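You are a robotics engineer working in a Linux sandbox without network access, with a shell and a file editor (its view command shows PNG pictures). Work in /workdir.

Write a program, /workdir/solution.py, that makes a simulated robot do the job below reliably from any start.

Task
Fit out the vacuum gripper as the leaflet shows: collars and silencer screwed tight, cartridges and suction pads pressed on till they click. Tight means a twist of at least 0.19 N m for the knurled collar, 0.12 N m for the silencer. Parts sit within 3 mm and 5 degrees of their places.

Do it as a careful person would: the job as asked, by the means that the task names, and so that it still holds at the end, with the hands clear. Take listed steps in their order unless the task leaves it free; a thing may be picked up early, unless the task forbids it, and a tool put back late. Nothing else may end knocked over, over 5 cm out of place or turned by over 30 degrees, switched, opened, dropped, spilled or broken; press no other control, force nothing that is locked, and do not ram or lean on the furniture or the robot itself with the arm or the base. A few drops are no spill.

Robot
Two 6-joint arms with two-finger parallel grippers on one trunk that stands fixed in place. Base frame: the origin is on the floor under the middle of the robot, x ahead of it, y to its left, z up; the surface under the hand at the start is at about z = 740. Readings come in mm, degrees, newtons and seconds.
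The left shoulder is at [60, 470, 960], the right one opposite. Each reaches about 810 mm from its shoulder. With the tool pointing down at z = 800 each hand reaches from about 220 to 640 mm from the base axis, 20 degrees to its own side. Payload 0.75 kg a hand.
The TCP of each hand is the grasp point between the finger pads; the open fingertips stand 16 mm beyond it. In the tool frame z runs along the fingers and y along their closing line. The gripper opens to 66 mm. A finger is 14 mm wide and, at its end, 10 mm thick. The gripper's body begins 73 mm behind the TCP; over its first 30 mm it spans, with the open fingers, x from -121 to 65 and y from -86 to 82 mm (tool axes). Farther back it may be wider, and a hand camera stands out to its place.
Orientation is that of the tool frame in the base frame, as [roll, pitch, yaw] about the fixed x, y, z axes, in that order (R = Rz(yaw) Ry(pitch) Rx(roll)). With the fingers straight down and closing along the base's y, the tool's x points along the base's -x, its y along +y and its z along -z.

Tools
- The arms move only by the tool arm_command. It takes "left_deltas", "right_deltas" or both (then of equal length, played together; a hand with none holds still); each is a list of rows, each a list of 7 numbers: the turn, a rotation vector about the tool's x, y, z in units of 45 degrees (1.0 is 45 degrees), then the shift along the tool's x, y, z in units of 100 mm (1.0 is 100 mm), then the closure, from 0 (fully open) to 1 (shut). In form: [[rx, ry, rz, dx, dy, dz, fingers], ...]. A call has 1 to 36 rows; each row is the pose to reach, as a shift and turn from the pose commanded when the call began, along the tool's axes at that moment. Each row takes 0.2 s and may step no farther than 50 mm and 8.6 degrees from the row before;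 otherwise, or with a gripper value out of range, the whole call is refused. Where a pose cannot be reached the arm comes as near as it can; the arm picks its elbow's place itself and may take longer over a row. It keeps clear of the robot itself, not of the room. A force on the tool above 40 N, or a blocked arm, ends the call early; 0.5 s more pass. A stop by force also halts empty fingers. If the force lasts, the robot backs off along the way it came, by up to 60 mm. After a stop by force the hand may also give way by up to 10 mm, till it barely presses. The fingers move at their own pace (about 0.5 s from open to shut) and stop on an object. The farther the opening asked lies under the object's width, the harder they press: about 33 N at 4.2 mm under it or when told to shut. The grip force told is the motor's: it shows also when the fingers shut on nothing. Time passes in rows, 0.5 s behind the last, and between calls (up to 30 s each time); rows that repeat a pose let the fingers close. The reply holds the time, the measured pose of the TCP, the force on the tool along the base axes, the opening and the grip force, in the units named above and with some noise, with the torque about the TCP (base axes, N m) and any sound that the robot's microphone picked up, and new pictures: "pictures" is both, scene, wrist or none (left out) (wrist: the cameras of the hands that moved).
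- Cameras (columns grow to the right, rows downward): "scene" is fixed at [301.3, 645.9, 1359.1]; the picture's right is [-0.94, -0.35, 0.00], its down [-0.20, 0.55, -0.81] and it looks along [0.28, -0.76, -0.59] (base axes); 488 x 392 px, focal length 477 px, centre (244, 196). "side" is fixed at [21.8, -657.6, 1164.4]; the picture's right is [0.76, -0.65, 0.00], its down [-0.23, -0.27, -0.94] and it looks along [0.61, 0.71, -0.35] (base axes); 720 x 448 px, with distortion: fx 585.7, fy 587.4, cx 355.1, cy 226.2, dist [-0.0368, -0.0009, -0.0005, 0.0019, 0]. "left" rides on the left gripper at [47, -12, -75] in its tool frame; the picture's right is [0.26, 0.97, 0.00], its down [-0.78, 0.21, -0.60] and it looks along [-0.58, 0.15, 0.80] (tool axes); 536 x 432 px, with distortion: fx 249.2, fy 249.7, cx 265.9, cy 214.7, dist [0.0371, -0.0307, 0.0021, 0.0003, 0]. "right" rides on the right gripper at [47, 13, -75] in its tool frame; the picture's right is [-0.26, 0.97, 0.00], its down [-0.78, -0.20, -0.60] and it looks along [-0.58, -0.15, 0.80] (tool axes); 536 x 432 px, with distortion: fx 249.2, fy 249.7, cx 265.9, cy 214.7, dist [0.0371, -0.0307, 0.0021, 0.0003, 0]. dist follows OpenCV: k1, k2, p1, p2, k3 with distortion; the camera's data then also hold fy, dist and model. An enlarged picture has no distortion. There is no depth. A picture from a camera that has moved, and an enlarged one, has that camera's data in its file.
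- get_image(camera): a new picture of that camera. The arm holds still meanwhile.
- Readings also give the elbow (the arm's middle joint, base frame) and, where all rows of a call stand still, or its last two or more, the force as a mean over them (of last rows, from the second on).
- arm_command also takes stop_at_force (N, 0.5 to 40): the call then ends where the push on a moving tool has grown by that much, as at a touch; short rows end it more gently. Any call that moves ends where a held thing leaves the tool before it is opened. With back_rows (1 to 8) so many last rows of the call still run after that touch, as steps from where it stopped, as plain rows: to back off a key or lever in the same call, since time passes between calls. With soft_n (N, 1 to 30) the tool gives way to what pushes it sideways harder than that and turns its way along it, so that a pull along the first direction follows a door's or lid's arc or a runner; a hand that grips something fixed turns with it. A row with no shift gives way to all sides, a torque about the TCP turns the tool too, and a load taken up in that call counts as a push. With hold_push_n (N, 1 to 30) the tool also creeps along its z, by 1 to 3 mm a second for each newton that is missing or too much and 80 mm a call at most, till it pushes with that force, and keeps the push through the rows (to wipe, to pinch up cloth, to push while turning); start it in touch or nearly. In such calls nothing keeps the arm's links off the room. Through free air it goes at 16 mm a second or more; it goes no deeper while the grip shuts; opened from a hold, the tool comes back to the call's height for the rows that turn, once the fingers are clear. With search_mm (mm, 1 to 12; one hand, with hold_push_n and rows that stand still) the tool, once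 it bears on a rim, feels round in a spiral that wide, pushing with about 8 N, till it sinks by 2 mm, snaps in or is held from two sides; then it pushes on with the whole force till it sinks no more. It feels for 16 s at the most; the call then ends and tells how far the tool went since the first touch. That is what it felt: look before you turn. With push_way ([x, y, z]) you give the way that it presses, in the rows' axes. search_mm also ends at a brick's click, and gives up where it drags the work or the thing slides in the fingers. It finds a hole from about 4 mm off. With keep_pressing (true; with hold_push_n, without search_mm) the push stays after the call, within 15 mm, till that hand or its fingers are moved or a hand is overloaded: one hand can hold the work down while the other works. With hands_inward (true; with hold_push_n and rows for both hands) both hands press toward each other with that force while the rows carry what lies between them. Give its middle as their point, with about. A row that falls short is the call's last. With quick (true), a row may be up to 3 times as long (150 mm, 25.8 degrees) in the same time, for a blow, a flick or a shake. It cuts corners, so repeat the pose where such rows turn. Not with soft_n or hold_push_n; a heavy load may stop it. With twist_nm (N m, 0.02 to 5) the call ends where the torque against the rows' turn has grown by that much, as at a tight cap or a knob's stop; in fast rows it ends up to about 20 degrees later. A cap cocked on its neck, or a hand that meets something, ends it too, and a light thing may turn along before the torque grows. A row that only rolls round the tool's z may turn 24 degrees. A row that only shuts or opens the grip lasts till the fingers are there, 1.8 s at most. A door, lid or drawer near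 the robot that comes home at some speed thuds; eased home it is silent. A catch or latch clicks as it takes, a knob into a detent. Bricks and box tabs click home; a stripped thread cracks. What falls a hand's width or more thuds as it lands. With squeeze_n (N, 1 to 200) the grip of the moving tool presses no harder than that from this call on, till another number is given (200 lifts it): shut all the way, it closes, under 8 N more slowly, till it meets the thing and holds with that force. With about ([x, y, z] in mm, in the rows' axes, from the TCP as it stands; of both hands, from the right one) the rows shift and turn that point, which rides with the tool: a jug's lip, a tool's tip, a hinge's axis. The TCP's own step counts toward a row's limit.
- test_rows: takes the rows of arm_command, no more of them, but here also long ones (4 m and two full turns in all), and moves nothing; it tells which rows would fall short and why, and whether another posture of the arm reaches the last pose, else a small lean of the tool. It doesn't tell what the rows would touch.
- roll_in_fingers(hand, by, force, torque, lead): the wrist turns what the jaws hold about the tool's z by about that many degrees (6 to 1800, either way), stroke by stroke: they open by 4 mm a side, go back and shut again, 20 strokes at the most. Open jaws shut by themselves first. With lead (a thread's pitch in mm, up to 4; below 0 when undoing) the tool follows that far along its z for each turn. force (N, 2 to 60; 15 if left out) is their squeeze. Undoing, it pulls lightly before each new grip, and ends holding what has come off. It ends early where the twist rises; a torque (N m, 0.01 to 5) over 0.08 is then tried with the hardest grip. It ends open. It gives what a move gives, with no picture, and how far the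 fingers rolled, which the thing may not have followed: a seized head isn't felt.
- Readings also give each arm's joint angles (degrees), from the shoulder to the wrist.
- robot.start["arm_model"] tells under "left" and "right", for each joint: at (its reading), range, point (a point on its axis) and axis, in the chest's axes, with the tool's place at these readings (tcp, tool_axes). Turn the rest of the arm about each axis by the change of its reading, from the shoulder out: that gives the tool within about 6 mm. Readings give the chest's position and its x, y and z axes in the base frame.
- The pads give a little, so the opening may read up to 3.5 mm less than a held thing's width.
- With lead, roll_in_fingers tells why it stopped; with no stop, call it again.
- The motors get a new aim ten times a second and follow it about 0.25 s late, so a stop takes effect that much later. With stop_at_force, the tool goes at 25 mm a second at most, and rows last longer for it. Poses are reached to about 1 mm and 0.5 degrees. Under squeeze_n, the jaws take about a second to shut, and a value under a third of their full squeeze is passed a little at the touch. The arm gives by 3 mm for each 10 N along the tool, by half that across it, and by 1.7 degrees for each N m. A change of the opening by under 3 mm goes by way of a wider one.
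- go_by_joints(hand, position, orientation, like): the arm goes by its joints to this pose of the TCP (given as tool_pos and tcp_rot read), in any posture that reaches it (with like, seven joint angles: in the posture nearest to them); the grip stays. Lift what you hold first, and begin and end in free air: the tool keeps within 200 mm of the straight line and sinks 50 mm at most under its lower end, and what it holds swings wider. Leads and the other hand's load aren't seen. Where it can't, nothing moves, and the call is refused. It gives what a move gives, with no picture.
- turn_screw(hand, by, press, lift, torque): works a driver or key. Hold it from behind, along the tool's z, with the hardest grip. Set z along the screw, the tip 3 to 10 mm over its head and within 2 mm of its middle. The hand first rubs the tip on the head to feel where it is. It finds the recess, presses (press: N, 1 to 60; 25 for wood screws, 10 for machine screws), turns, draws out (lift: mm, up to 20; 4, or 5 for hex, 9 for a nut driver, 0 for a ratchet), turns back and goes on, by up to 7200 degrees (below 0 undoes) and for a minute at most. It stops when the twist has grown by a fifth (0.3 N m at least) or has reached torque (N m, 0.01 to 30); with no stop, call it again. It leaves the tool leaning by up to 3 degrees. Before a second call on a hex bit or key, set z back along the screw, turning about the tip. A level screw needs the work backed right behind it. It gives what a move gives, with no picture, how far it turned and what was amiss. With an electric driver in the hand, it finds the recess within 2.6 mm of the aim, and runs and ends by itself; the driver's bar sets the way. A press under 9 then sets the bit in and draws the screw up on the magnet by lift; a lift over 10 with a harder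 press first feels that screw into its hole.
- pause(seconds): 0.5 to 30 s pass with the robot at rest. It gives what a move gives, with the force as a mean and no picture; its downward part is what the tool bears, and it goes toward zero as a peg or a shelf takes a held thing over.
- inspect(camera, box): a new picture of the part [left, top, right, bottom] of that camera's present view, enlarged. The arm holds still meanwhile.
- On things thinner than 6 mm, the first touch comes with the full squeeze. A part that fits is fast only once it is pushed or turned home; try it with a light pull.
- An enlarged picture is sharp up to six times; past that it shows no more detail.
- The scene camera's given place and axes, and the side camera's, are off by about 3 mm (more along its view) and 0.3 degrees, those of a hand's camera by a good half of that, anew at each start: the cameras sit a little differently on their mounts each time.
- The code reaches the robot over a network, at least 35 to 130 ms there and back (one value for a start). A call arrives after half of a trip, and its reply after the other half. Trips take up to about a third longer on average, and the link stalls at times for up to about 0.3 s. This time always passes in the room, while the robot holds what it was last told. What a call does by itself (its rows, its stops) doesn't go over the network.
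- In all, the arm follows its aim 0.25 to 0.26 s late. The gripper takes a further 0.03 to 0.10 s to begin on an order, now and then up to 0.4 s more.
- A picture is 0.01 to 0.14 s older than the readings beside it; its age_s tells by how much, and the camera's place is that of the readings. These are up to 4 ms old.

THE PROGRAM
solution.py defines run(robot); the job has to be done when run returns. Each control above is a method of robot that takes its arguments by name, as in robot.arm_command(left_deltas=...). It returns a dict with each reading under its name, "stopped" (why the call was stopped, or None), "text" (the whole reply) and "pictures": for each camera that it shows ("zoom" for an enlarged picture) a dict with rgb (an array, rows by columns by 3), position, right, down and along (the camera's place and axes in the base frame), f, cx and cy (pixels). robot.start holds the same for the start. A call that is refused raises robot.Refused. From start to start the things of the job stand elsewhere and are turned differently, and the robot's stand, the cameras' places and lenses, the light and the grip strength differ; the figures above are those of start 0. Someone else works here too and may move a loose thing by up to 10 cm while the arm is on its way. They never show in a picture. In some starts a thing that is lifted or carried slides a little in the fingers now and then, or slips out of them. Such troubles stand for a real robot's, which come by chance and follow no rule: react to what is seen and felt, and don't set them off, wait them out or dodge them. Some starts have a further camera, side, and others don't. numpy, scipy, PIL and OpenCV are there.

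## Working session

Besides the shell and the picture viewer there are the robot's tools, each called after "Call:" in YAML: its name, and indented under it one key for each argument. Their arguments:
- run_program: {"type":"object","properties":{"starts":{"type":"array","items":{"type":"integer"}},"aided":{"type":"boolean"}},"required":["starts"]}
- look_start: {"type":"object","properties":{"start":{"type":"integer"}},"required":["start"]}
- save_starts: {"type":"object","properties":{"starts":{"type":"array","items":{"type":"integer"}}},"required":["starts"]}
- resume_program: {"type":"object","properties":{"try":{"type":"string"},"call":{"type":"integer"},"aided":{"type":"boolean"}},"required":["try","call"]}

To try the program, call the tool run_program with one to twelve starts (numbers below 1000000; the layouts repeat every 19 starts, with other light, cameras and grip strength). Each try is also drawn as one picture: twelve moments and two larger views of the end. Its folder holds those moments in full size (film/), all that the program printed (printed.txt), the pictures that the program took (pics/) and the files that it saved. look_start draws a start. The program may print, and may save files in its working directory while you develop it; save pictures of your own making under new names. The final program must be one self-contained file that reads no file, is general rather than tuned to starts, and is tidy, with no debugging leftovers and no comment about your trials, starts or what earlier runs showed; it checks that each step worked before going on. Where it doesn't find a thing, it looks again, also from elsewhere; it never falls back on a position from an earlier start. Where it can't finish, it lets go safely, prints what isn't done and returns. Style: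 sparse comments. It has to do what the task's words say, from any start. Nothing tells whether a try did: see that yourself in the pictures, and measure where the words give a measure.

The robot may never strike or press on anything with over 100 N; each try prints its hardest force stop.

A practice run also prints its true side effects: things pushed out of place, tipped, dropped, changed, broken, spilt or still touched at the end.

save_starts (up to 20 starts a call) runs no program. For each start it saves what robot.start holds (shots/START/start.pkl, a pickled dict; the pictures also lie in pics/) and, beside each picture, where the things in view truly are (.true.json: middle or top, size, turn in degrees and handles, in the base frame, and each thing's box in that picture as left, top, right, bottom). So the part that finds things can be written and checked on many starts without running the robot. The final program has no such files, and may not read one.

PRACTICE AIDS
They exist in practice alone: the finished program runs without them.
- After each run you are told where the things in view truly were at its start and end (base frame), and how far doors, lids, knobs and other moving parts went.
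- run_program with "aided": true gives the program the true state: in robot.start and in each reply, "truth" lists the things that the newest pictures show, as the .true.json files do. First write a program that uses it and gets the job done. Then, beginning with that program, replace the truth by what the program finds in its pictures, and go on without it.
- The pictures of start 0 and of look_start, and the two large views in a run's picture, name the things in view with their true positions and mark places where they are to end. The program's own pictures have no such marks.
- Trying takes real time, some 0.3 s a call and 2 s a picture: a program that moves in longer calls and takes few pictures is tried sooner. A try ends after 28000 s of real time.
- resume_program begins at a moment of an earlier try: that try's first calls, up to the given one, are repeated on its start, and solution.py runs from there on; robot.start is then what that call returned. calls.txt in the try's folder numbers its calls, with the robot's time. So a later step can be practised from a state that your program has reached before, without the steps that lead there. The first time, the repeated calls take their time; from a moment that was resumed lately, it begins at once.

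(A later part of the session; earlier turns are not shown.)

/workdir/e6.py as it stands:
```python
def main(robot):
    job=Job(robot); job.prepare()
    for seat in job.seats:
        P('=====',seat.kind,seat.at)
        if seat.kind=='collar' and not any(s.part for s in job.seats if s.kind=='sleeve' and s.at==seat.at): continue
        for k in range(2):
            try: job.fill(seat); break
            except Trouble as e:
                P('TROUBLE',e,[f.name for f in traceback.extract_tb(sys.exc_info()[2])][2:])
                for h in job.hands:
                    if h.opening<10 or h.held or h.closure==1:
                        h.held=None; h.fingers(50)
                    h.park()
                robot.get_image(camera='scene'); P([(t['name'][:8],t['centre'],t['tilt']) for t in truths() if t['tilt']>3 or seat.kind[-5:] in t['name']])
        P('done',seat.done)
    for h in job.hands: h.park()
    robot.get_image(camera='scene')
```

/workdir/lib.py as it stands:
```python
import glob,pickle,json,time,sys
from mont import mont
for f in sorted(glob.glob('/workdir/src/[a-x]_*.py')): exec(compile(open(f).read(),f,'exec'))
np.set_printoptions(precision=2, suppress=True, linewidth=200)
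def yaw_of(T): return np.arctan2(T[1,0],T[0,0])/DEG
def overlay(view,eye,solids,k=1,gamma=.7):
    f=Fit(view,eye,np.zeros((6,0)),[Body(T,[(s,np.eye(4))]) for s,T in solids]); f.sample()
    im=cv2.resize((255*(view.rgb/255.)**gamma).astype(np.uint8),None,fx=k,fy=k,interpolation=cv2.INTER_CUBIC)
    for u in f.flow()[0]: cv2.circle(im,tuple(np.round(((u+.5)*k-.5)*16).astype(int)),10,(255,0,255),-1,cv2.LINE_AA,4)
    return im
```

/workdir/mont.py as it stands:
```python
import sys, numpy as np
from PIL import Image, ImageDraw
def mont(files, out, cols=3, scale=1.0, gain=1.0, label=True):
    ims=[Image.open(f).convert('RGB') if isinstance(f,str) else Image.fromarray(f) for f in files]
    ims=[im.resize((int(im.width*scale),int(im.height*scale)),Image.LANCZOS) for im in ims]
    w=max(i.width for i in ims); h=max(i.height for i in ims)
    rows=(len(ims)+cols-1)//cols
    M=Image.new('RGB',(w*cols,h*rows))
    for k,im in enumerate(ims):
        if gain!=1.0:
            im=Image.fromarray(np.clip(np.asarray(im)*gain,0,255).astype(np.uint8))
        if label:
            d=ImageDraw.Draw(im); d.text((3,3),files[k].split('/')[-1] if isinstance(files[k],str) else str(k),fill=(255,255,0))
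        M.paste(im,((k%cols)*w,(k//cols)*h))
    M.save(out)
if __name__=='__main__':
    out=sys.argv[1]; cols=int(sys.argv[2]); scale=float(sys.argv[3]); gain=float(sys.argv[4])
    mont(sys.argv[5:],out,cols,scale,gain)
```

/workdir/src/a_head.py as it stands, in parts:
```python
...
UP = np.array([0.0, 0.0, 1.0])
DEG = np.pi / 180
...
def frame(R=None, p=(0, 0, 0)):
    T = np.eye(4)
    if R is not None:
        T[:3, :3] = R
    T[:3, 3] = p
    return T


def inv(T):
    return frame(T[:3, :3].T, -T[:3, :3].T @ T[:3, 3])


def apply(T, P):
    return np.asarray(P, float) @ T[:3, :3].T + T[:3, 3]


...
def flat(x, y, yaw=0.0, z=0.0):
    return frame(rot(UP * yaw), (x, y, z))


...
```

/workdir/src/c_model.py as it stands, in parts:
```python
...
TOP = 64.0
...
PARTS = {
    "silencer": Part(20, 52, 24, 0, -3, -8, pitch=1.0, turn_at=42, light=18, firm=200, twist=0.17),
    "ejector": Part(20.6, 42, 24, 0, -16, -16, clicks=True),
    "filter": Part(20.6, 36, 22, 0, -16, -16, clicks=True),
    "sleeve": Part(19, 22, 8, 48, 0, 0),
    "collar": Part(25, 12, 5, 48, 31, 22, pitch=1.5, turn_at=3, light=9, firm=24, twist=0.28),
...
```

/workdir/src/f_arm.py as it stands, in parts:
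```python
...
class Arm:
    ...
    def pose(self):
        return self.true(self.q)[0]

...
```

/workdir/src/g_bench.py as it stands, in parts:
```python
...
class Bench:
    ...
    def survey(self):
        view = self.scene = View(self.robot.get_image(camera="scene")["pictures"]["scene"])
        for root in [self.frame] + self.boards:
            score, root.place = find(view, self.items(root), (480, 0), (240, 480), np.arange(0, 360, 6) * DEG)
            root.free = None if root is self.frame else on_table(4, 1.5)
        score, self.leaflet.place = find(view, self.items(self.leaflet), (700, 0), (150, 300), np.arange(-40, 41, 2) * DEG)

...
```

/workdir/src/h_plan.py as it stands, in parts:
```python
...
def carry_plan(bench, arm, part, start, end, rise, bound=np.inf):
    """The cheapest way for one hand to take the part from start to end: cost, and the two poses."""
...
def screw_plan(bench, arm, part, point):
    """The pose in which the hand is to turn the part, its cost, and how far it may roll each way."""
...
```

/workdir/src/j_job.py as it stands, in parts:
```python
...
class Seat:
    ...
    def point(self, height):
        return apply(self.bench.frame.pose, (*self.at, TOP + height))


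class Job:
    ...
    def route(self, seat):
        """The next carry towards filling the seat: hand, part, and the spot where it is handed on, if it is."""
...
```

```bash
cd /workdir && cat > t21.py <<'E'
from lib import *
am=pickle.load(open('runs/011_start7/log.pkl','rb'))[0]
class Fake:
    def __init__(s,n): s.start=pickle.load(open('shots/%d/start.pkl'%n,'rb')); s.start['arm_model']=am
    def get_image(s,camera): return s.start
def tl(T): return np.arccos(-T[2,2])/DEG
def load(n):
    job=Job(Fake(n)); job.bench.survey(); return job
if __name__=='__main__':
  for n in map(int,sys.argv[1:]):
    job=load(n); b=job.bench; out=[]; t0=time.process_time()
    for seat in job.seats:
        spec=PARTS[seat.kind]; s=seat.kind[:3]+' '
        try:
            while not seat.part:
                hand,part,spot=job.route(seat)
                end,rise=(seat.point(spec.rest),spec.mouth-spec.rest+14) if spot is None else (spot,14)
                c,A,B=carry_plan(b,hand,part,part.pose[:3,3],end,rise); s+='%s%.0f'%(hand.side[0],tl(A))
                if spot is None: part.base=b.frame; part.place=flat(*seat.at,0,TOP+spec.rest); seat.part=part
                else: part.base=None; part.place=frame(None,spot); s+='(%d,%d)'%tuple(np.round(apply(inv(b.frame.pose),spot)[:2]))
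            if spec.pitch:
                pt=apply(seat.part.pose,UP*spec.turn_at); (c,T,half),h=min(((screw_plan(b,h,seat.part,pt),h) for h in job.hands),key=lambda p:p[0][0]); s+=' S%s%.0f/%d'%(h.side[0],tl(T),half)
        except Exception as e: s+=' FAIL '+str(e)
        out.append(s)
    print(n,'%.0fs'%(time.process_time()-t0),' | '.join(out),flush=True)
E
(python3 t21.py 0 1 2 3 4 5 6 7 8 9 > o1.txt &  python3 t21.py 10 11 12 13 14 15 16 17 18 > o2.txt; wait); cat o1.txt o2.txt
```

```text
0 38s sil r24 Sl14/140 | eje r12(-110,0)l12 | fil r18 | sle l15 | sle l12 | sle l18(-110,-45)r21 | sle l30 | col l15 Sl9/140 | col l0 Sl0/140 | col l0(-110,15)r21 Sr14/140 | col l27 Sr0/140 | lar r0(-110,-30)l15 | lar r3(-110,-15)l0 | sma r21 | sma r3
1 14s sil r15 Sl0/140 | eje r21 | fil r9 | sle l0 | sle l0 | sle l30 | sle l15 | col l0 Sl0/140 | col l0 Sl0/140 | col l30 Sr0/140 | col l15 Sr0/140 | lar r0(-110,0)l0 | lar r24 | sma r0 | sma r9
2 38s sil r27 Sl13/140 | eje r30(-110,-45)l12 | fil r21 | sle l15 | sle l0 | sle l12(-110,-45)r21 | sle l27 | col l15 Sl8/140 | col l0 Sl0/140 | col l0(-110,15)r21 Sr16/140 | col l27 Sr0/140 | lar r0(-110,-75)l15 | lar r39 | sma r21 | sma r3
3 34s sil r27 Sl12/140 | eje r30(-110,-45)l9 | fil r18 | sle l15 | sle l0 | sle l0(-110,0)r21 | sle l27 | col l12 Sl7/140 | col l0 Sl0/140 | col l0(-110,-15)r21 Sr16/140 | col l27 Sr0/140 | lar r0(-110,-75)l15 | lar r39 | sma r24 | sma r9
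4 19s sil r0 Sr0/140 | eje r0 | fil r0 | sle l12 | sle l0 | sle l0(-110,30)r0 | sle l0(-110,30)r0 | col l12 Sl5/140 | col l0 Sl0/140 | col r12 Sr0/140 | col r30 Sr0/140 | lar r15 | lar r0 | sma r0 | sma r0
5 39s sil r24 Sl13/140 | eje r24(-110,-60)l12 | fil r18 | sle l15 | sle l0 | sle l0(-110,0)r21 | sle l27 | col l15 Sl8/140 | col l0 Sl0/140 | col l0(-110,15)r21 Sr14/140 | col l27 Sr0/140 | lar r0(-110,-30)l15 | lar r3(-110,-15)l0 | sma r21 | sma r0
6 31s sil r27 Sl15/140 | eje r6(-110,-15)l12 | fil r18 | sle l15 | sle l9 | sle l21(-110,-45)r21 | sle l30 | col l15 Sl10/140 | col l0 Sl0/140 | col l0(-110,15)r21 Sr16/140 | col l30 Sr0/140 | lar r0(-110,-30)l18 | lar r0(-110,-30)l6 | sma r24 | sma r3
7 17s sil r0 Sl0/140 | eje r0 | fil r0 | sle l0 | sle l0 | sle l33 | sle l21 | col l0 Sl0/140 | col l0 Sl0/140 | col l0(-110,15)r0 Sr0/140 | col l18 Sr0/140 | lar r18 | lar r6 | sma r0 | sma r0
8 30s sil r24 Sl14/140 | eje r3(-110,-30)l12 | fil r15 | sle l15 | sle l0 | sle l9(-110,-45)r21 | sle l30 | col l15 Sl9/140 | col l0 Sl0/140 | col l0(-110,15)r18 Sr13/140 | col l30 Sr0/140 | lar r0(-110,-30)l15 | lar r36 | sma r21 | sma r0
9 34s sil r27 Sl15/140 | eje r18(-110,-60)l12 | fil r18 | sle l15 | sle l0 | sle l0(-110,0)r21 | sle l30 | col l15 Sl10/140 | col l0 Sl0/140 | col l0(-110,15)r21 Sr15/140 | col l30 Sr0/140 | lar r0(-110,-30)l18 | lar r0(-110,-30)l6 | sma r21 | sma r3
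10 33s sil r24 Sl14/140 | eje r9(-80,-15)l12 | fil r18 | sle l15 | sle l9 | sle l21(-110,-45)r21 | sle l30 | col l15 Sl9/140 | col l0 Sl0/140 | col l0(-110,15)r21 Sr14/140 | col l30 Sr0/140 | lar r0(-110,-30)l15 | lar r36 | sma r21 | sma r0
11 54s sil r27 Sl14/140 | eje r21(-110,-60)l12 | fil r18 | sle l15 | sle l3 | sle l24(-110,-45)r21 | sle l30 | col l15 Sl9/140 | col l0 Sl0/140 | col l0(-110,15)r21 Sr15/140 | col l30 Sr0/140 | lar r0(-110,-30)l15 | lar r39 | sma r21 | sma r3
12 14s sil r30 Sl0/140 | eje r18(-80,-150)l0 | fil r21 | sle l0 | sle l0 | sle l9 | sle l12 | col l0 Sl0/140 | col l0 Sl0/140 | col l6 Sl1/140 | col l3 Sl0/140 | lar l33 | lar l39 | sma r21 | sma r6
13 44s sil r27 Sl14/140 | eje r24(-110,-30)l12 | fil r21 | sle l15 | sle l0 | sle l0(-110,0)r21 | sle l30 | col l15 Sl9/140 | col l0 Sl0/140 | col l12(-110,-45)r21 Sr15/140 | col l30 Sr0/140 | lar r0(-110,-30)l15 | lar r39 | sma r21 | sma r3
14 31s sil r24 Sl13/140 | eje r21(-110,-60)l12 | fil r18 | sle l15 | sle l0 | sle l0(-110,0)r21 | sle l27 | col l15 Sl8/140 | col l0 Sl0/140 | col l0(-110,-15)r21 Sr14/140 | col l27 Sr0/140 | lar r0(-110,-30)l15 | lar r3(-110,-15)l0 | sma r21 | sma r3
15 7s sil r0 Sr0/140 | eje r0 | fil r0 | sle r9 | sle l0 | sle r18 | sle r33 | col r0 Sr0/140 | col l0 Sl0/140 | col r0 Sr0/140 | col r15 Sr0/140 | lar r0 | lar r0 | sma r0 | sma r0
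16 25s sil r24 Sl0/140 | eje r15(-110,-60)l0 | fil r15 | sle l0 | sle l0 | sle l27 | sle l12 | col l0 Sl0/140 | col l0 Sl0/140 | col l27 Sr11/140 | col l12 Sr0/140 | lar r0(-110,-30)l0 | lar r3(-110,-30)l0 | sma r18 | sma r12
17 44s sil r36 Sl14/140 | eje r39(-110,-30)l12 | fil r30 | sle l15 | sle l0 | sle l0(-110,0)r21 | sle l30 | col l15 Sl9/140 | col l0 Sl0/140 | col l0(-110,15)r21 Sr14/140 | col l30 Sr0/140 | lar r0(-110,-30)l15 | lar r39 | sma r21 | sma r6
18 31s sil r24 Sl14/140 | eje r6(-110,0)l12 | fil r15 | sle l15 | sle l0 | sle l0(-110,0)r21 | sle l30 | col l15 Sl9/140 | col l0 Sl0/140 | col l0(-110,15)r18 Sr13/140 | col l30 Sr0/140 | lar r0(-110,-30)l15 | lar r36 | sma r21 | sma r0
```

```bash
cd /workdir && wc -l src/*.py dev.py e6.py build.sh && cat build.sh && cat src/a_head.py src/b_shape.py src/c_model.py
```

```text
   59 src/a_head.py
   92 src/b_shape.py
  154 src/c_model.py
  220 src/d_see.py
   48 src/e_hunt.py
  194 src/f_arm.py
  101 src/g_bench.py
   88 src/h_plan.py
  173 src/i_hand.py
   98 src/j_job.py
   64 dev.py
   17 e6.py
    3 build.sh
 1311 total
#!/bin/bash
# usage: build.sh [extra files]
cd /workdir; cat src/[a-x]_*.py "$@" > solution.py; python3 -m py_compile solution.py && wc -l solution.py
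"""Fits out the vacuum gripper: silencer, cartridges, sleeves, collars, suction pads."""
from dataclasses import dataclass
from functools import lru_cache

import cv2
import numpy as np
from scipy.spatial.transform import Rotation

cv2.setNumThreads(1)
UP = np.array([0.0, 0.0, 1.0])
DEG = np.pi / 180


def rot(v):
    return cv2.Rodrigues(np.asarray(v, float))[0]


def rotvec(R):
    return Rotation.from_matrix(R).as_rotvec()


def frame(R=None, p=(0, 0, 0)):
    T = np.eye(4)
    if R is not None:
        T[:3, :3] = R
    T[:3, 3] = p
    return T


def inv(T):
    return frame(T[:3, :3].T, -T[:3, :3].T @ T[:3, 3])


def apply(T, P):
    return np.asarray(P, float) @ T[:3, :3].T + T[:3, 3]


def nudge(T, d):
    """Shift by d[:3] and turn by d[3:] about the frame's own origin, in outer axes."""
    return frame(rot(d[3:]) @ T[:3, :3], T[:3, 3] + d[:3])


def gap(A, B):
    """The nudge that takes B to A."""
    return np.r_[A[:3, 3] - B[:3, 3], rotvec(A[:3, :3] @ B[:3, :3].T)]


def flat(x, y, yaw=0.0, z=0.0):
    return frame(rot(UP * yaw), (x, y, z))


def unit(v):
    return v / np.maximum(np.linalg.norm(v, axis=-1, keepdims=True), 1e-9)


def first(row):
    return row[0]


# ---------------------------------------------------------------- shapes

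class Shape:
    """Boxes and turned solids, with points along the edges that a camera can see."""

    def __init__(self):
        self.edges = np.zeros((0, 7))
        self.boxes = np.zeros((0, 6))
        self.cones = np.zeros((0, 7))
        self.blocks = np.zeros((0, 6))
        self.tints = []

    def mark(self, P, tangent, weight):
        rows = np.c_[P, np.broadcast_to(tangent, P.shape), np.full(len(P), weight)]
        self.edges = np.vstack([self.edges, rows])

    def line(self, a, b, n, weight):
        a, b = np.array(a, float), np.array(b, float)
        self.mark(a + ((np.arange(n) + 0.5) / n)[:, None] * (b - a), unit(b - a), weight)

    def box(self, lo, hi, counts, weight):
        self.boxes = np.vstack([self.boxes, np.r_[lo, hi]])
        for k, n in enumerate(counts):
            i, j = (k + 1) % 3, (k + 2) % 3
            for u in (lo[i], hi[i]):
                for v in (lo[j], hi[j]):
                    a, b = np.array(lo, float), np.array(hi, float)
                    a[i] = b[i] = u
                    a[j] = b[j] = v
                    if n:
                        self.line(a, b, n, weight)
        return self

    def circle(self, r, z, n, weight=1.0, at=(0, 0)):
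        a = (np.arange(n) + 0.5) * 2 * np.pi / n
        c, s = np.cos(a), np.sin(a)
        self.mark(np.c_[at[0] + r * c, at[1] + r * s, np.full(n, z)], np.c_[-s, c, 0 * a], weight)
        return self

    def cone(self, r0, z0, r1, z1, n, at=(0, 0)):
        self.cones = np.vstack([self.cones, [at[0], at[1], r0, z0, r1, z1, n]])
        return self

    def tint(self, hue, point):
        self.tints.append((hue, point))
        return self

    def outline(self, eye):
        """Edge points, tangents and weights, with the silhouettes seen from eye."""
        cones = np.repeat(self.cones, self.cones[:, 6].astype(int), axis=0)
        if not len(cones):
            return self.edges
        x, y, r0, z0, r1, z1, _ = cones.T
        u = np.concatenate([(np.arange(n) + 0.5) / max(n, 1) for n in self.cones[:, 6].astype(int)])
        r, z, slope = r0 + u * (r1 - r0), z0 + u * (z1 - z0), (r1 - r0) / (z1 - z0)
        cos = (r + slope * (eye[2] - z)) / np.hypot(eye[0] - x, eye[1] - y)
        rows = [self.edges]
        for side in (-1, 1):
            a = np.arctan2(eye[1] - y, eye[0] - x) + side * np.arccos(np.clip(cos, -1, 1))
            c, s = np.cos(a), np.sin(a)
            rows.append(np.c_[x + r * c, y + r * s, z, unit(np.c_[slope * c, slope * s, 1 + 0 * c]),
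                              abs(cos) < 0.85])
        return np.vstack(rows)

    def distance(self, P):
        """How far each point lies outside the shape."""
        x, y, r0, z0, r1, z1, _ = self.cones.T
        side = np.hypot(P[:, :1] - x, P[:, 1:2] - y) - np.maximum(r0, r1)
        round_ones = np.stack([side, np.maximum(z0 - P[:, 2:], P[:, 2:] - z1), 0 * side - 99], 2)
        b = np.vstack([self.boxes, self.blocks])
        d = np.concatenate([np.maximum(b[:, :3] - P[:, None], P[:, None] - b[:, 3:]), round_ones], 1)
        return (np.linalg.norm(np.maximum(d, 0), axis=2) + np.minimum(d.max(2), 0)).min(1)

    def hides(self, P, eye, skin=0.25):
        """Which of the points P lie behind this shape, seen from eye."""
        d = eye - P
        d = np.where(abs(d) < 1e-6, 1e-6, d)
        hidden = np.zeros(len(P), bool)
        for b in self.boxes:
            t0, t1 = (b[:3] + skin - P) / d, (b[3:] - skin - P) / d
            hidden |= np.maximum(np.minimum(t0, t1).max(1), 0) < np.minimum(np.maximum(t0, t1).min(1), 1)
        if len(self.cones):
            x, y, r0, z0, r1, z1, _ = self.cones.T
            t0, t1 = (z0 + skin - P[:, 2:]) / d[:, 2:], (z1 - skin - P[:, 2:]) / d[:, 2:]
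            lo, hi = np.maximum(np.minimum(t0, t1), 0), np.minimum(np.maximum(t0, t1), 1)
            ex, ey, dx, dy = P[:, :1] - x, P[:, 1:2] - y, d[:, :1], d[:, 1:2]
            t = np.clip(-(ex * dx + ey * dy) / (dx * dx + dy * dy), lo, hi)
            r = r0 + (r1 - r0) * (P[:, 2:] + t * d[:, 2:] - z0) / (z1 - z0) - skin
            hidden |= ((lo < hi) & ((ex + t * dx) ** 2 + (ey + t * dy) ** 2 < r * r)).any(1)
        return hidden


# ---------------------------------------------------------------- the things of the job (mm)

TABLE = 740.0
TOP = 64.0
POSTS = [(x, y) for y in (88, -88) for x in (50, -50)]
RED, ORANGE, BRASS, YELLOW, BLUE = 1, 19, 43, 52, 219
HERE = np.eye(4)


def frame_shape():
    s = Shape().box((-22, -74, TOP - 22), (22, 74, TOP - 0.5), (0, 30, 0), 0.7)
    s.box((-49.3, -59.6, 0), (49.3, 59.6, 8), (18, 20, 0), 0.5).cone(24, 8, 24, 42, 0)
    s.box((-67.8, 73.5, TOP - 18), (67.8, 102.8, TOP), (26, 6, 4), 0.7)
    s.box((-67.8, -102.8, TOP - 18), (67.8, -73.5, TOP), (26, 6, 4), 0.7)
    for at in POSTS:
        s.cone(4.9, TOP, 4.9, TOP + 35.5, 12, at).circle(4.9, TOP, 14, 0.7, at)
        s.cone(4.0, TOP + 41, 1.9, TOP + 48.2, 4, at).circle(1.9, TOP + 48.2, 10, 0.7, at)
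    for hue, y, bore in ((RED, 44, 9.1), (YELLOW, -44, 6.5)):
        s.circle(13.3, TOP + 0.2, 36, 1.5, (0, y)).circle(bore, TOP + 0.2, 24, 1.0, (0, y))
        for x in (-11, 11):
            s.tint(hue, (x, y, TOP)).tint(hue, (0, y + x, TOP))
    return s.circle(5.1, TOP - 0.7, 16)


def ring_shape(r, h, hue):
    s = Shape().cone(r, 0, r, h, int(h / 3)).tint(hue, (0, 0, h / 2))
    return s.circle(r - 0.4, 0, 26).circle(r - 0.4, h, 26).circle(5, h, 16, 0.6)


def pad_shape(lip, ridge):
    s = Shape().cone(8, 0, 8, 11, 4).circle(8, 0, 20).cone(ridge - 5, 11, ridge - 5, 35, 0)
    for z in (16.4, 24.8):
        s.cone(ridge, z - 1, ridge, z + 1, 0).circle(ridge, z, 36)
    return s.cone(lip, 35, lip, 36, 0).circle(lip, 36, 44)


def cartridge_shape(h, stub, hue):
    s = Shape().cone(stub, 0, stub, 16, 4).cone(10.3, 16, 10.3, h - 1.5, 8).tint(hue, (0, 0, h - 8))
    return s.circle(10.3, 16, 26).circle(8.6, h, 26, 0.6).circle(3.8, h, 14)


def silencer_shape():
    s = Shape().cone(4.9, 0, 4.9, 8, 3).cone(9, 8, 9, 14, 0).cone(10, 14, 10, 50.5, 12)
    return s.circle(7.6, 52, 26, 0.6).circle(10, 14, 26, 0.5)


def leaflet_shape():
    s = Shape()
    s.line((0, -210, 2), (0, 210, 2), 50, 1.0)
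    for y in (-210, 210):
        s.line((0, y, 2), (150, y, 262), 25, 1.0)
    s.blocks = np.array([(0.577 * z - 5, -215, z, 260, 215, z + 22) for z in range(0, 264, 22)], float)
    return s


SHAPES = {
    "frame": frame_shape(),
    "leaflet": leaflet_shape(),
    "sleeve board": Shape().box((-114.5, -64.5, 0), (114.5, 64.5, 14.2), (40, 24, 3), 0.6),
    "pad board": Shape().box((-114.4, -74.5, 0), (51, 74.5, 14), (30, 26, 3), 0.6)
    .box((51, -74.5, 0), (114.4, 74.5, 26), (12, 26, 4), 0.6),
    "sleeve": ring_shape(9.5, 22, BLUE),
    "collar": ring_shape(12.5, 12, BRASS),
    "large pad": pad_shape(21, 19.2),
    "small pad": pad_shape(15, 13.7).tint(ORANGE, (0, 0, 30)),
    "ejector": cartridge_shape(42, 7.5, RED),
    "filter": cartridge_shape(36, 6, YELLOW),
    "silencer": silencer_shape(),
}
STOCK = {
    "sleeve board": [("collar" if x < 0 else "sleeve", x, y, 14) for x in (-84, -28, 28, 84) for y in (-30, 30)],
    "pad board": [("large pad", -78, -36, 14), ("large pad", -4, 36, 14), ("small pad", -78, 36, 14),
                  ("small pad", -4, -36, 14), ("ejector", 80, 48, 10), ("silencer", 80, 0, 18),
                  ("filter", 80, -48, 10)],
}

LEAFLET = [("silencer", (0, 0)), ("ejector", (0, 44)), ("filter", (0, -44))] + [
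    (kind, at) for kind, posts in (("sleeve", POSTS), ("collar", POSTS), ("large pad", POSTS[:2]),
                                   ("small pad", POSTS[2:])) for at in posts]


@dataclass
class Part:
    """Sizes of a part, and the heights of its foot over the fixture as it goes on."""
    width: float
    height: float
    pinch: float
    mouth: float
    rest: float
    home: float
    clicks: bool = False
    pitch: float = 0.0
    turn_at: float = 0.0
    light: float = 0.0
    firm: float = 0.0
    twist: float = 0.0

    @property
    def turns(self):
        return (self.rest - self.home) / self.pitch


PARTS = {
    "silencer": Part(20, 52, 24, 0, -3, -8, pitch=1.0, turn_at=42, light=18, firm=200, twist=0.17),
    "ejector": Part(20.6, 42, 24, 0, -16, -16, clicks=True),
    "filter": Part(20.6, 36, 22, 0, -16, -16, clicks=True),
    "sleeve": Part(19, 22, 8, 48, 0, 0),
    "collar": Part(25, 12, 5, 48, 31, 22, pitch=1.5, turn_at=3, light=9, firm=24, twist=0.28),
    "large pad": Part(42, 36, 15, 48, 36, 36, clicks=True),
    "small pad": Part(30, 36, 15, 48, 36, 36, clicks=True),
}

# Edges of one finger, in tool axes from the middle of the opening; the tips pinch at PINCH.
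TIP_NEAR, TIP_FAR, TIP_SLOT = (8.28, 0.28, 17.72), (-1.51, -0.12, 16.32), (1.87, 1.97, -0.94)
FINGER_EDGES = [(TIP_FAR, TIP_NEAR, 6), (TIP_FAR, (-17.98, 4.44, -30), 22), (TIP_NEAR, (17.04, 5.49, -30), 14),
                (TIP_NEAR, (17.7, 22.37, -30), 20), (TIP_SLOT, (7.86, 4.69, -30), 12),
                (TIP_SLOT, (-8.04, 4.64, -30), 12)]
FINGER_SECTIONS = [(17.7, -1.8, 8.5, 0, 2), (-36, -20.5, 19.5, 4.5, 25), (-46, -30, 28, 5, 26), (-58, -30, 28, 6, 26)]
PINCH = np.array([3.0, 0.0, 16.5])


def finger_shape(opening):
    s = Shape()
    for side in (-1, 1):
        for a, b, n in FINGER_EDGES:
            s.line(*((np.array([a, b]) + [0, opening / 2, 0]) * [1, side, 1]), n, 1.0)
    return s


def finger_pieces(opening):
    """The corners of the convex pieces of both fingers."""
    return [np.array([(x, side * (opening / 2 + y), z) for z, *xy in piece for x in xy[:2] for y in xy[2:]])
            for side in (-1, 1) for piece in (FINGER_SECTIONS[:2], FINGER_SECTIONS[1:])]


@lru_cache(maxsize=None)
def hand_points(hand, opening):
    """Points all over the gripper, each with the room that it is to keep."""
    side = 1 if hand == "right" else -1
    boxes = [(-25, -86, -103, 25, 86, -72), (-38, -50, -103, 38, 50, -96), (42, 0, -95, 66, 28 * side, -70),
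             (-125, -23, -145, -65, 23, -95), (-65, -23, -145, 35, 23, -110)]
    slices = []
    for x0, y0, z0, x1, y1, z1 in boxes:
        slices += [(z, x0, x1, y0, y1, 9) for z in np.linspace(z0, z1, 4)]
    sections = np.array(FINGER_SECTIONS[::-1])
    for z in np.r_[17.7:-73:-6]:
        x0, x1, y0, y1 = (np.interp(z, sections[:, 0], sections[:, k]) for k in range(1, 5))
        slices += [(z, x0, x1, way * (opening / 2 + y0), way * (opening / 2 + y1), 8) for way in (-1, 1)]
    P = np.array([(x, y, z) for z, x0, x1, y0, y1, step in slices
                  for x in np.linspace(x0, x1, int(abs(x1 - x0) / step) + 2)
                  for y in np.linspace(y0, y1, int(abs(y1 - y0) / step) + 2)])
    return P, np.interp(P[:, 2], (-70, 0, 12), (10, 3, 0))
```

```bash
cd /workdir && cat src/d_see.py src/e_hunt.py
```

```text
# ---------------------------------------------------------------- seeing

class View:
    """One picture with its lens."""

    def __init__(self, pic):
        self.rgb = pic["rgb"]
        self.focal = np.array([pic["f"], pic.get("fy", pic["f"])])
        self.centre = np.array([pic["cx"], pic["cy"]]) - 0.5
        self.dist = pic.get("dist", [0] * 5)
        u, _, vt = np.linalg.svd(np.array([pic["right"], pic["down"], pic["along"]], float).T)
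        self.pose = frame(u @ vt, pic["position"])
        self.size = np.array(self.rgb.shape[1::-1])
        self.tone = cv2.GaussianBlur(np.sqrt(self.rgb.astype(np.float32) + 12), (0, 0), 0.7)
        self.maps, self.hues = None, {}

    def pixels(self, Q):
        x, y = (Q[:, :2] / np.maximum(Q[:, 2:], 1.0)).T
        k1, k2, p1, p2, k3 = self.dist
        r2 = np.minimum(x * x + y * y, 2.5)
        g = 1 + r2 * (k1 + r2 * (k2 + r2 * k3))
        return self.focal * np.c_[x * g + 2 * p1 * x * y + p2 * (r2 + 2 * x * x),
                                  y * g + p1 * (r2 + 2 * y * y) + 2 * p2 * x * y] + self.centre

    def tint_map(self, hue):
        """A half-size map of where the picture has this hue."""
        if hue not in self.hues:
            h, s, v = cv2.split(cv2.cvtColor(self.rgb.astype(np.float32) / 255, cv2.COLOR_RGB2HSV))
            like = np.exp(-0.5 * (((h - hue + 180) % 360 - 180) / 9) ** 2) * np.clip((s - 0.25) / 0.2, 0, 1)
            like = cv2.dilate(cv2.blur(like * (v > 0.12), (2, 2)), np.ones((5, 5), np.uint8))
            self.hues[hue] = np.pad(like[::2, ::2], 1)
        return self.hues[hue]

    def tinted(self, hue, Q):
        at = (self.pixels(Q) / 2 + 1).astype(np.float32)[None]
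        return cv2.remap(self.tint_map(hue), at, None, cv2.INTER_LINEAR)[0]

    def crossings(self, uv, normal, reach):
        """Offsets and strengths of the edges met along each normal."""
        steps = np.arange(-reach - 1, reach + 2)[None, :, None] * normal[:, None]
        along = np.c_[-normal[:, 1], normal[:, 0]]
        strip = sum(cv2.remap(self.tone, ((uv + o * along)[:, None] + steps).astype(np.float32), None,
                              cv2.INTER_LINEAR, borderMode=cv2.BORDER_REPLICATE) for o in (-1.2, 0, 1.2))
        g = np.linalg.norm(strip[:, 2:] - strip[:, :-2], axis=2) / 3
        a, b, c = g[:, :-2], g[:, 1:-1], g[:, 2:]
        peak = (b > a) & (b >= c)
        offset = np.arange(1 - reach, reach) + peak * 0.5 * (a - c) / np.minimum(a - 2 * b + c, -1e-6)
        strength = peak * b * b / (b * b + 0.6)
        keep = np.argsort(-strength, axis=1)[:, :6]
        return np.take_along_axis(offset, keep, 1), np.take_along_axis(strength, keep, 1)

    def edge_maps(self):
        """Half-size maps of edge strength for six directions, less their clutter."""
        if self.maps is None:
            gx, gy = (cv2.Sobel(self.tone, cv2.CV_32F, *o, scale=0.25) for o in ((1, 0), (0, 1)))
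            xx, yy, xy = (gx * gx).sum(2), (gy * gy).sum(2), (gx * gy).sum(2)
            size, angle = np.hypot(xx - yy, 2 * xy), np.arctan2(2 * xy, xx - yy)
            maps = []
            for k in range(6):
                m = size / (size + 1.2) * np.maximum(np.cos(angle - k * np.pi / 3), 0) ** 2
                m = cv2.dilate(m.astype(np.float32), np.ones((3, 3), np.uint8))[::2, ::2]
                maps.append(np.pad(cv2.GaussianBlur(m, (0, 0), 1.0) - cv2.GaussianBlur(m, (0, 0), 6), 1))
            self.maps = np.array(maps)
        return self.maps


class Body:
    """Shapes that move together. free holds, as columns, the nudges it may be off by (one sigma)."""

    def __init__(self, pose, items, free=None):
        self.pose, self.items = pose, items
        self.free = np.zeros((6, 0)) if free is None else free


def on_table(shift, turn=0.0):
    return np.diag([shift, shift, 0, 0, 0, turn * DEG])[:, [0, 1, 5]]


def behind_fingers(Q, fingers, margin):
    """Which points (camera axes) the convex pieces of the fingers cover."""
    xy = Q[:, :2] / np.maximum(Q[:, 2:], 1.0)
    covered = np.zeros(len(Q), bool)
    for V in fingers:
        H = cv2.convexHull((V[:, :2] / V[:, 2:]).astype(np.float32))[:, 0].astype(float)
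        side = unit(np.roll(H, -1, 0) - H)
        out = np.c_[side[:, 1], -side[:, 0]]
        covered |= (xy @ out.T - (H * out).sum(1) < margin).all(1)
    return covered


class Fit:
    """Lays the edges of some bodies onto a picture, by moving the camera and the bodies."""

    def __init__(self, view, eye, free, bodies, screens=(), fingers=(), margin=0.02):
        self.view, self.eye0, self.bodies = view, eye, bodies
        self.frees = [free] + [b.free for b in bodies]
        self.cuts = np.cumsum([0] + [f.shape[1] for f in self.frees])
        self.screens, self.fingers, self.margin = list(screens), fingers, margin
        self.put(np.zeros(self.cuts[-1]))
        self.score, self.spread = 0.0, np.eye(self.cuts[-1])
        self.hits = self.weights = np.zeros(0)
        self.owner = np.zeros((0, 2), int)

    def put(self, x):
        self.x = x
        moves = [f @ x[a:b] for f, a, b in zip(self.frees, self.cuts, self.cuts[1:])]
        self.eye = nudge(self.eye0, moves[0])
        self.poses = [nudge(b.pose, m) for b, m in zip(self.bodies, moves[1:])]

    def sample(self):
        """Picks the edge points that are in plain view."""
        view, eye, to_eye = self.view, self.eye[:3, 3], inv(self.eye)
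        solids, rows = list(self.screens), [np.zeros((0, 9))]
        for i, (body, pose) in enumerate(zip(self.bodies, self.poses)):
            for j, (shape, place) in enumerate(body.items):
                solids.append((shape, pose @ place))
                e = shape.outline(apply(inv(pose @ place), eye))
                e = e[e[:, 6] > 0]
                rows.append(np.c_[apply(place, e[:, :3]), e[:, 3:6] @ place[:3, :3].T, e[:, 6],
                                  np.full(len(e), i), np.full(len(e), j)])
        self.take(np.vstack(rows))
        P = self.placed()[0]
        Q = apply(to_eye, P)
        uv = view.pixels(Q)
        seen = (Q[:, 2] > 20) & (uv > 4).all(1) & (uv < view.size - 5).all(1)
        seen &= ~behind_fingers(Q, self.fingers, self.margin)
        for shape, pose in solids:
            k, back = np.flatnonzero(seen), inv(pose)
            seen[k] = ~shape.hides(apply(back, P[k]), apply(back, eye))
        self.take(self.rows[seen])
        return len(self.rows) >= 12

    def take(self, rows):
        self.rows, self.weights, self.owner = rows, rows[:, 6], rows[:, 7:].astype(int)
        self.hits = np.zeros(len(rows))

    def placed(self):
        T = np.array(self.poses)[self.owner[:, 0]]
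        arm, tangent = (np.einsum("nij,nj->ni", T[:, :3, :3], self.rows[:, k:k + 3]) for k in (0, 3))
        return arm + T[:, :3, 3], tangent, arm

    def flow(self):
        """Pixels of the points, their normals, and how they move with each unknown."""
        P, tangent, arm = self.placed()
        to_eye = inv(self.eye)
        Q = apply(to_eye, P)
        uv = self.view.pixels(Q)
        G = np.stack([(self.view.pixels(Q + 0.01 * a) - uv) / 0.01 for a in self.eye[:3, :3]], 2)
        t = unit(np.einsum("nij,nj->ni", G, tangent))
        J = np.zeros((len(P), 2, len(self.x)))
        for i, (free, a, b) in enumerate(zip(self.frees, self.cuts, self.cuts[1:])):
            if b > a:
                k = self.owner[:, 0] == i - 1 if i else slice(None)
                lever = arm[k] if i else P - self.eye[:3, 3]
                J[k, :, a:b] = (1 if i else -1) * np.concatenate([G[k], np.cross(lever[:, None], G[k])], 2) @ free
        return uv, np.c_[t[:, 1], -t[:, 0]], J

    def settle(self, widths):
        uv, normal, J = self.flow()
        offsets, strengths = self.view.crossings(uv, normal, int(2.2 * widths[0]) + 2)
        J = np.einsum("ni,nij->nj", normal, J)
        step = np.zeros(len(self.x))
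        for width in widths:
            miss = offsets - (J @ step)[:, None]
            w = strengths * np.exp(-0.5 * (miss / width) ** 2)
            self.hits = w.max(1)
            w *= (self.weights / (w.sum(1) + 0.25) / max(width, 1.5) ** 2)[:, None]
            H = J.T @ (J * w.sum(1)[:, None]) + np.eye(len(step))
            step = np.linalg.solve(H, J.T @ (w * offsets).sum(1) - self.x)
        self.spread = np.linalg.inv(H)
        self.put(self.x + step)
        self.score = float(self.hits @ self.weights / self.weights.sum())

    def guesses(self, count):
        """The best places on a grid along the directions in which the picture is least sure."""
        uv, normal, J = (a[::1 + len(self.rows) // 350] for a in self.flow())
        _, size, ways = np.linalg.svd(J.reshape(-1, J.shape[2]) / np.sqrt(len(J)), full_matrices=False)
        steps = np.ceil(2.8 * size[:4] / 3.5).astype(int)
        while np.prod(2 * steps + 1) > 7000:
            steps = np.floor(steps * 0.9).astype(int)
        grid = np.stack(np.meshgrid(*[np.arange(-n, n + 1) * 2.8 / max(n, 1) for n in steps]), -1)
        grid = grid.reshape(-1, len(steps))
        grid = grid[(grid ** 2).sum(1) < 11] @ ways[:len(steps)]
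        maps = self.view.edge_maps()
        at = (uv / 2 + 1.5).astype(np.float32) + np.tensordot(grid.astype(np.float32) / 2, J.astype(np.float32), (1, 2))
        col, row = (np.clip(at[..., k], 0, maps.shape[2 - k] - 1).astype(np.int32) for k in (0, 1))
        way = np.round(np.arctan2(normal[:, 1], normal[:, 0]) * 6 / np.pi).astype(int) % 6
        worth = maps[way, row, col].mean(1) - 0.002 * (grid ** 2).sum(1)
        found = []
        for _ in range(count):
            k = worth.argmax()
            if np.isfinite(worth[k]):
                found.append(self.x + grid[k])
            worth[np.linalg.norm((grid - grid[k]) @ ways.T * size, axis=1) < 8] = -np.inf
        return found

    def run(self, tries=3):
        if not self.sample():
            return self
        results = []
        for x in [self.x] + (self.guesses(tries) if tries else []):
            self.put(x)
            self.settle((5, 4, 3, 2.5, 2))
            self.settle((2.5, 2, 1.5, 1.2))
            results.append((self.score - 0.002 * self.x @ self.x, len(results), self.x))
        self.put(max(results)[2])
        self.score = 0.0
        if self.sample():
            self.settle((2.5, 2, 1.5, 1.2))
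            self.settle((1.2, 1.0, 1.0))
        return self

    def support(self, body, item=None):
        """The share of a body's, or of one item's, edges that the picture bears out, and their number."""
        k = self.owner[:, 0] == body
        if item is not None:
            k &= self.owner[:, 1] == item
        return float(self.hits[k] @ self.weights[k] / max(self.weights[k].sum(), 1e-6)), int(k.sum())


def hunt(view, items, centre, span, yaws, count, step=4.0):
    """The likeliest poses on the table of a body, within span of centre."""
    to_eye, eye = inv(view.pose), view.pose[:3, 3]
    (fx, fy), (cx, cy) = view.focal, view.centre
    lens = np.array([[fx / 2, 0, cx / 2 + 1], [0, fy / 2, cy / 2 + 1], [0, 0, 1]]) @ to_eye[:3]
    size = tuple(int(2 * s / step) + 1 for s in span)
    corner = np.array([-span[0], -span[1], 0])

    def swept(image, point):
        H = lens @ np.c_[[step, 0, 0, 0], [0, step, 0, 0], np.r_[point + corner, 1]]
        return cv2.warpPerspective(image, H, size, flags=cv2.WARP_INVERSE_MAP | cv2.INTER_LINEAR)

    worth = np.zeros((len(yaws), size[1], size[0]), np.float32)
    for total, yaw in zip(worth, yaws):
        pose = flat(centre[0], centre[1], yaw, TABLE)
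        placed = [(shape, pose @ place) for shape, place in items]
        edges = [(T, s.outline(apply(inv(T), eye))) for s, T in placed]
        E = np.vstack([np.c_[apply(T, e[:, :3]), e[:, 3:6] @ T[:3, :3].T][e[:, 6] > 0] for T, e in edges])
        for shape, T in placed:
            E = E[~shape.hides(apply(inv(T), E[:, :3]), apply(inv(T), eye))]
        E = E[::1 + len(E) // 130]
        way = view.pixels(apply(to_eye, E[:, :3] + E[:, 3:])) - view.pixels(apply(to_eye, E[:, :3]))
        for point, k in zip(E[:, :3], np.round(np.arctan2(-way[:, 0], way[:, 1]) * 6 / np.pi).astype(int) % 6):
            total += swept(view.edge_maps()[k], point) / len(E)
        tints = [(hue, apply(T, point)) for shape, T in placed for hue, point in shape.tints]
        for hue, point in tints:
            total += swept(view.tint_map(hue), point) * 0.2 / max(len(tints), 4)
    found = []
    for _ in range(count):
        k, row, col = np.unravel_index(worth.argmax(), worth.shape)
        found.append(flat(centre[0] - span[0] + col * step, centre[1] - span[1] + row * step, yaws[k], TABLE))
        near = np.cos(np.asarray(yaws) - yaws[k]) > np.cos(20 * DEG)
        worth[near, max(row - 4, 0):row + 5, max(col - 4, 0):col + 5] = -1
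    return found


def find(view, items, centre, span, yaws):
    """The pose of a body in a fixed camera's picture, and how well the picture bears it out."""
    best = (0.0, None)
    for pose in hunt(view, items, centre, span, yaws, 4):
        fit = Fit(view, view.pose, np.zeros((6, 0)), [Body(pose, items, on_table(5, 3))]).run(0)
        tints = [view.tinted(hue, apply(inv(view.pose) @ fit.poses[0] @ place, [point]))[0]
                 for shape, place in items for hue, point in shape.tints]
        score = fit.score + 0.3 * (np.mean(tints) - 0.8 if tints else 0)
        best = max(best, (score, fit.poses[0]), key=first)
    return best
```

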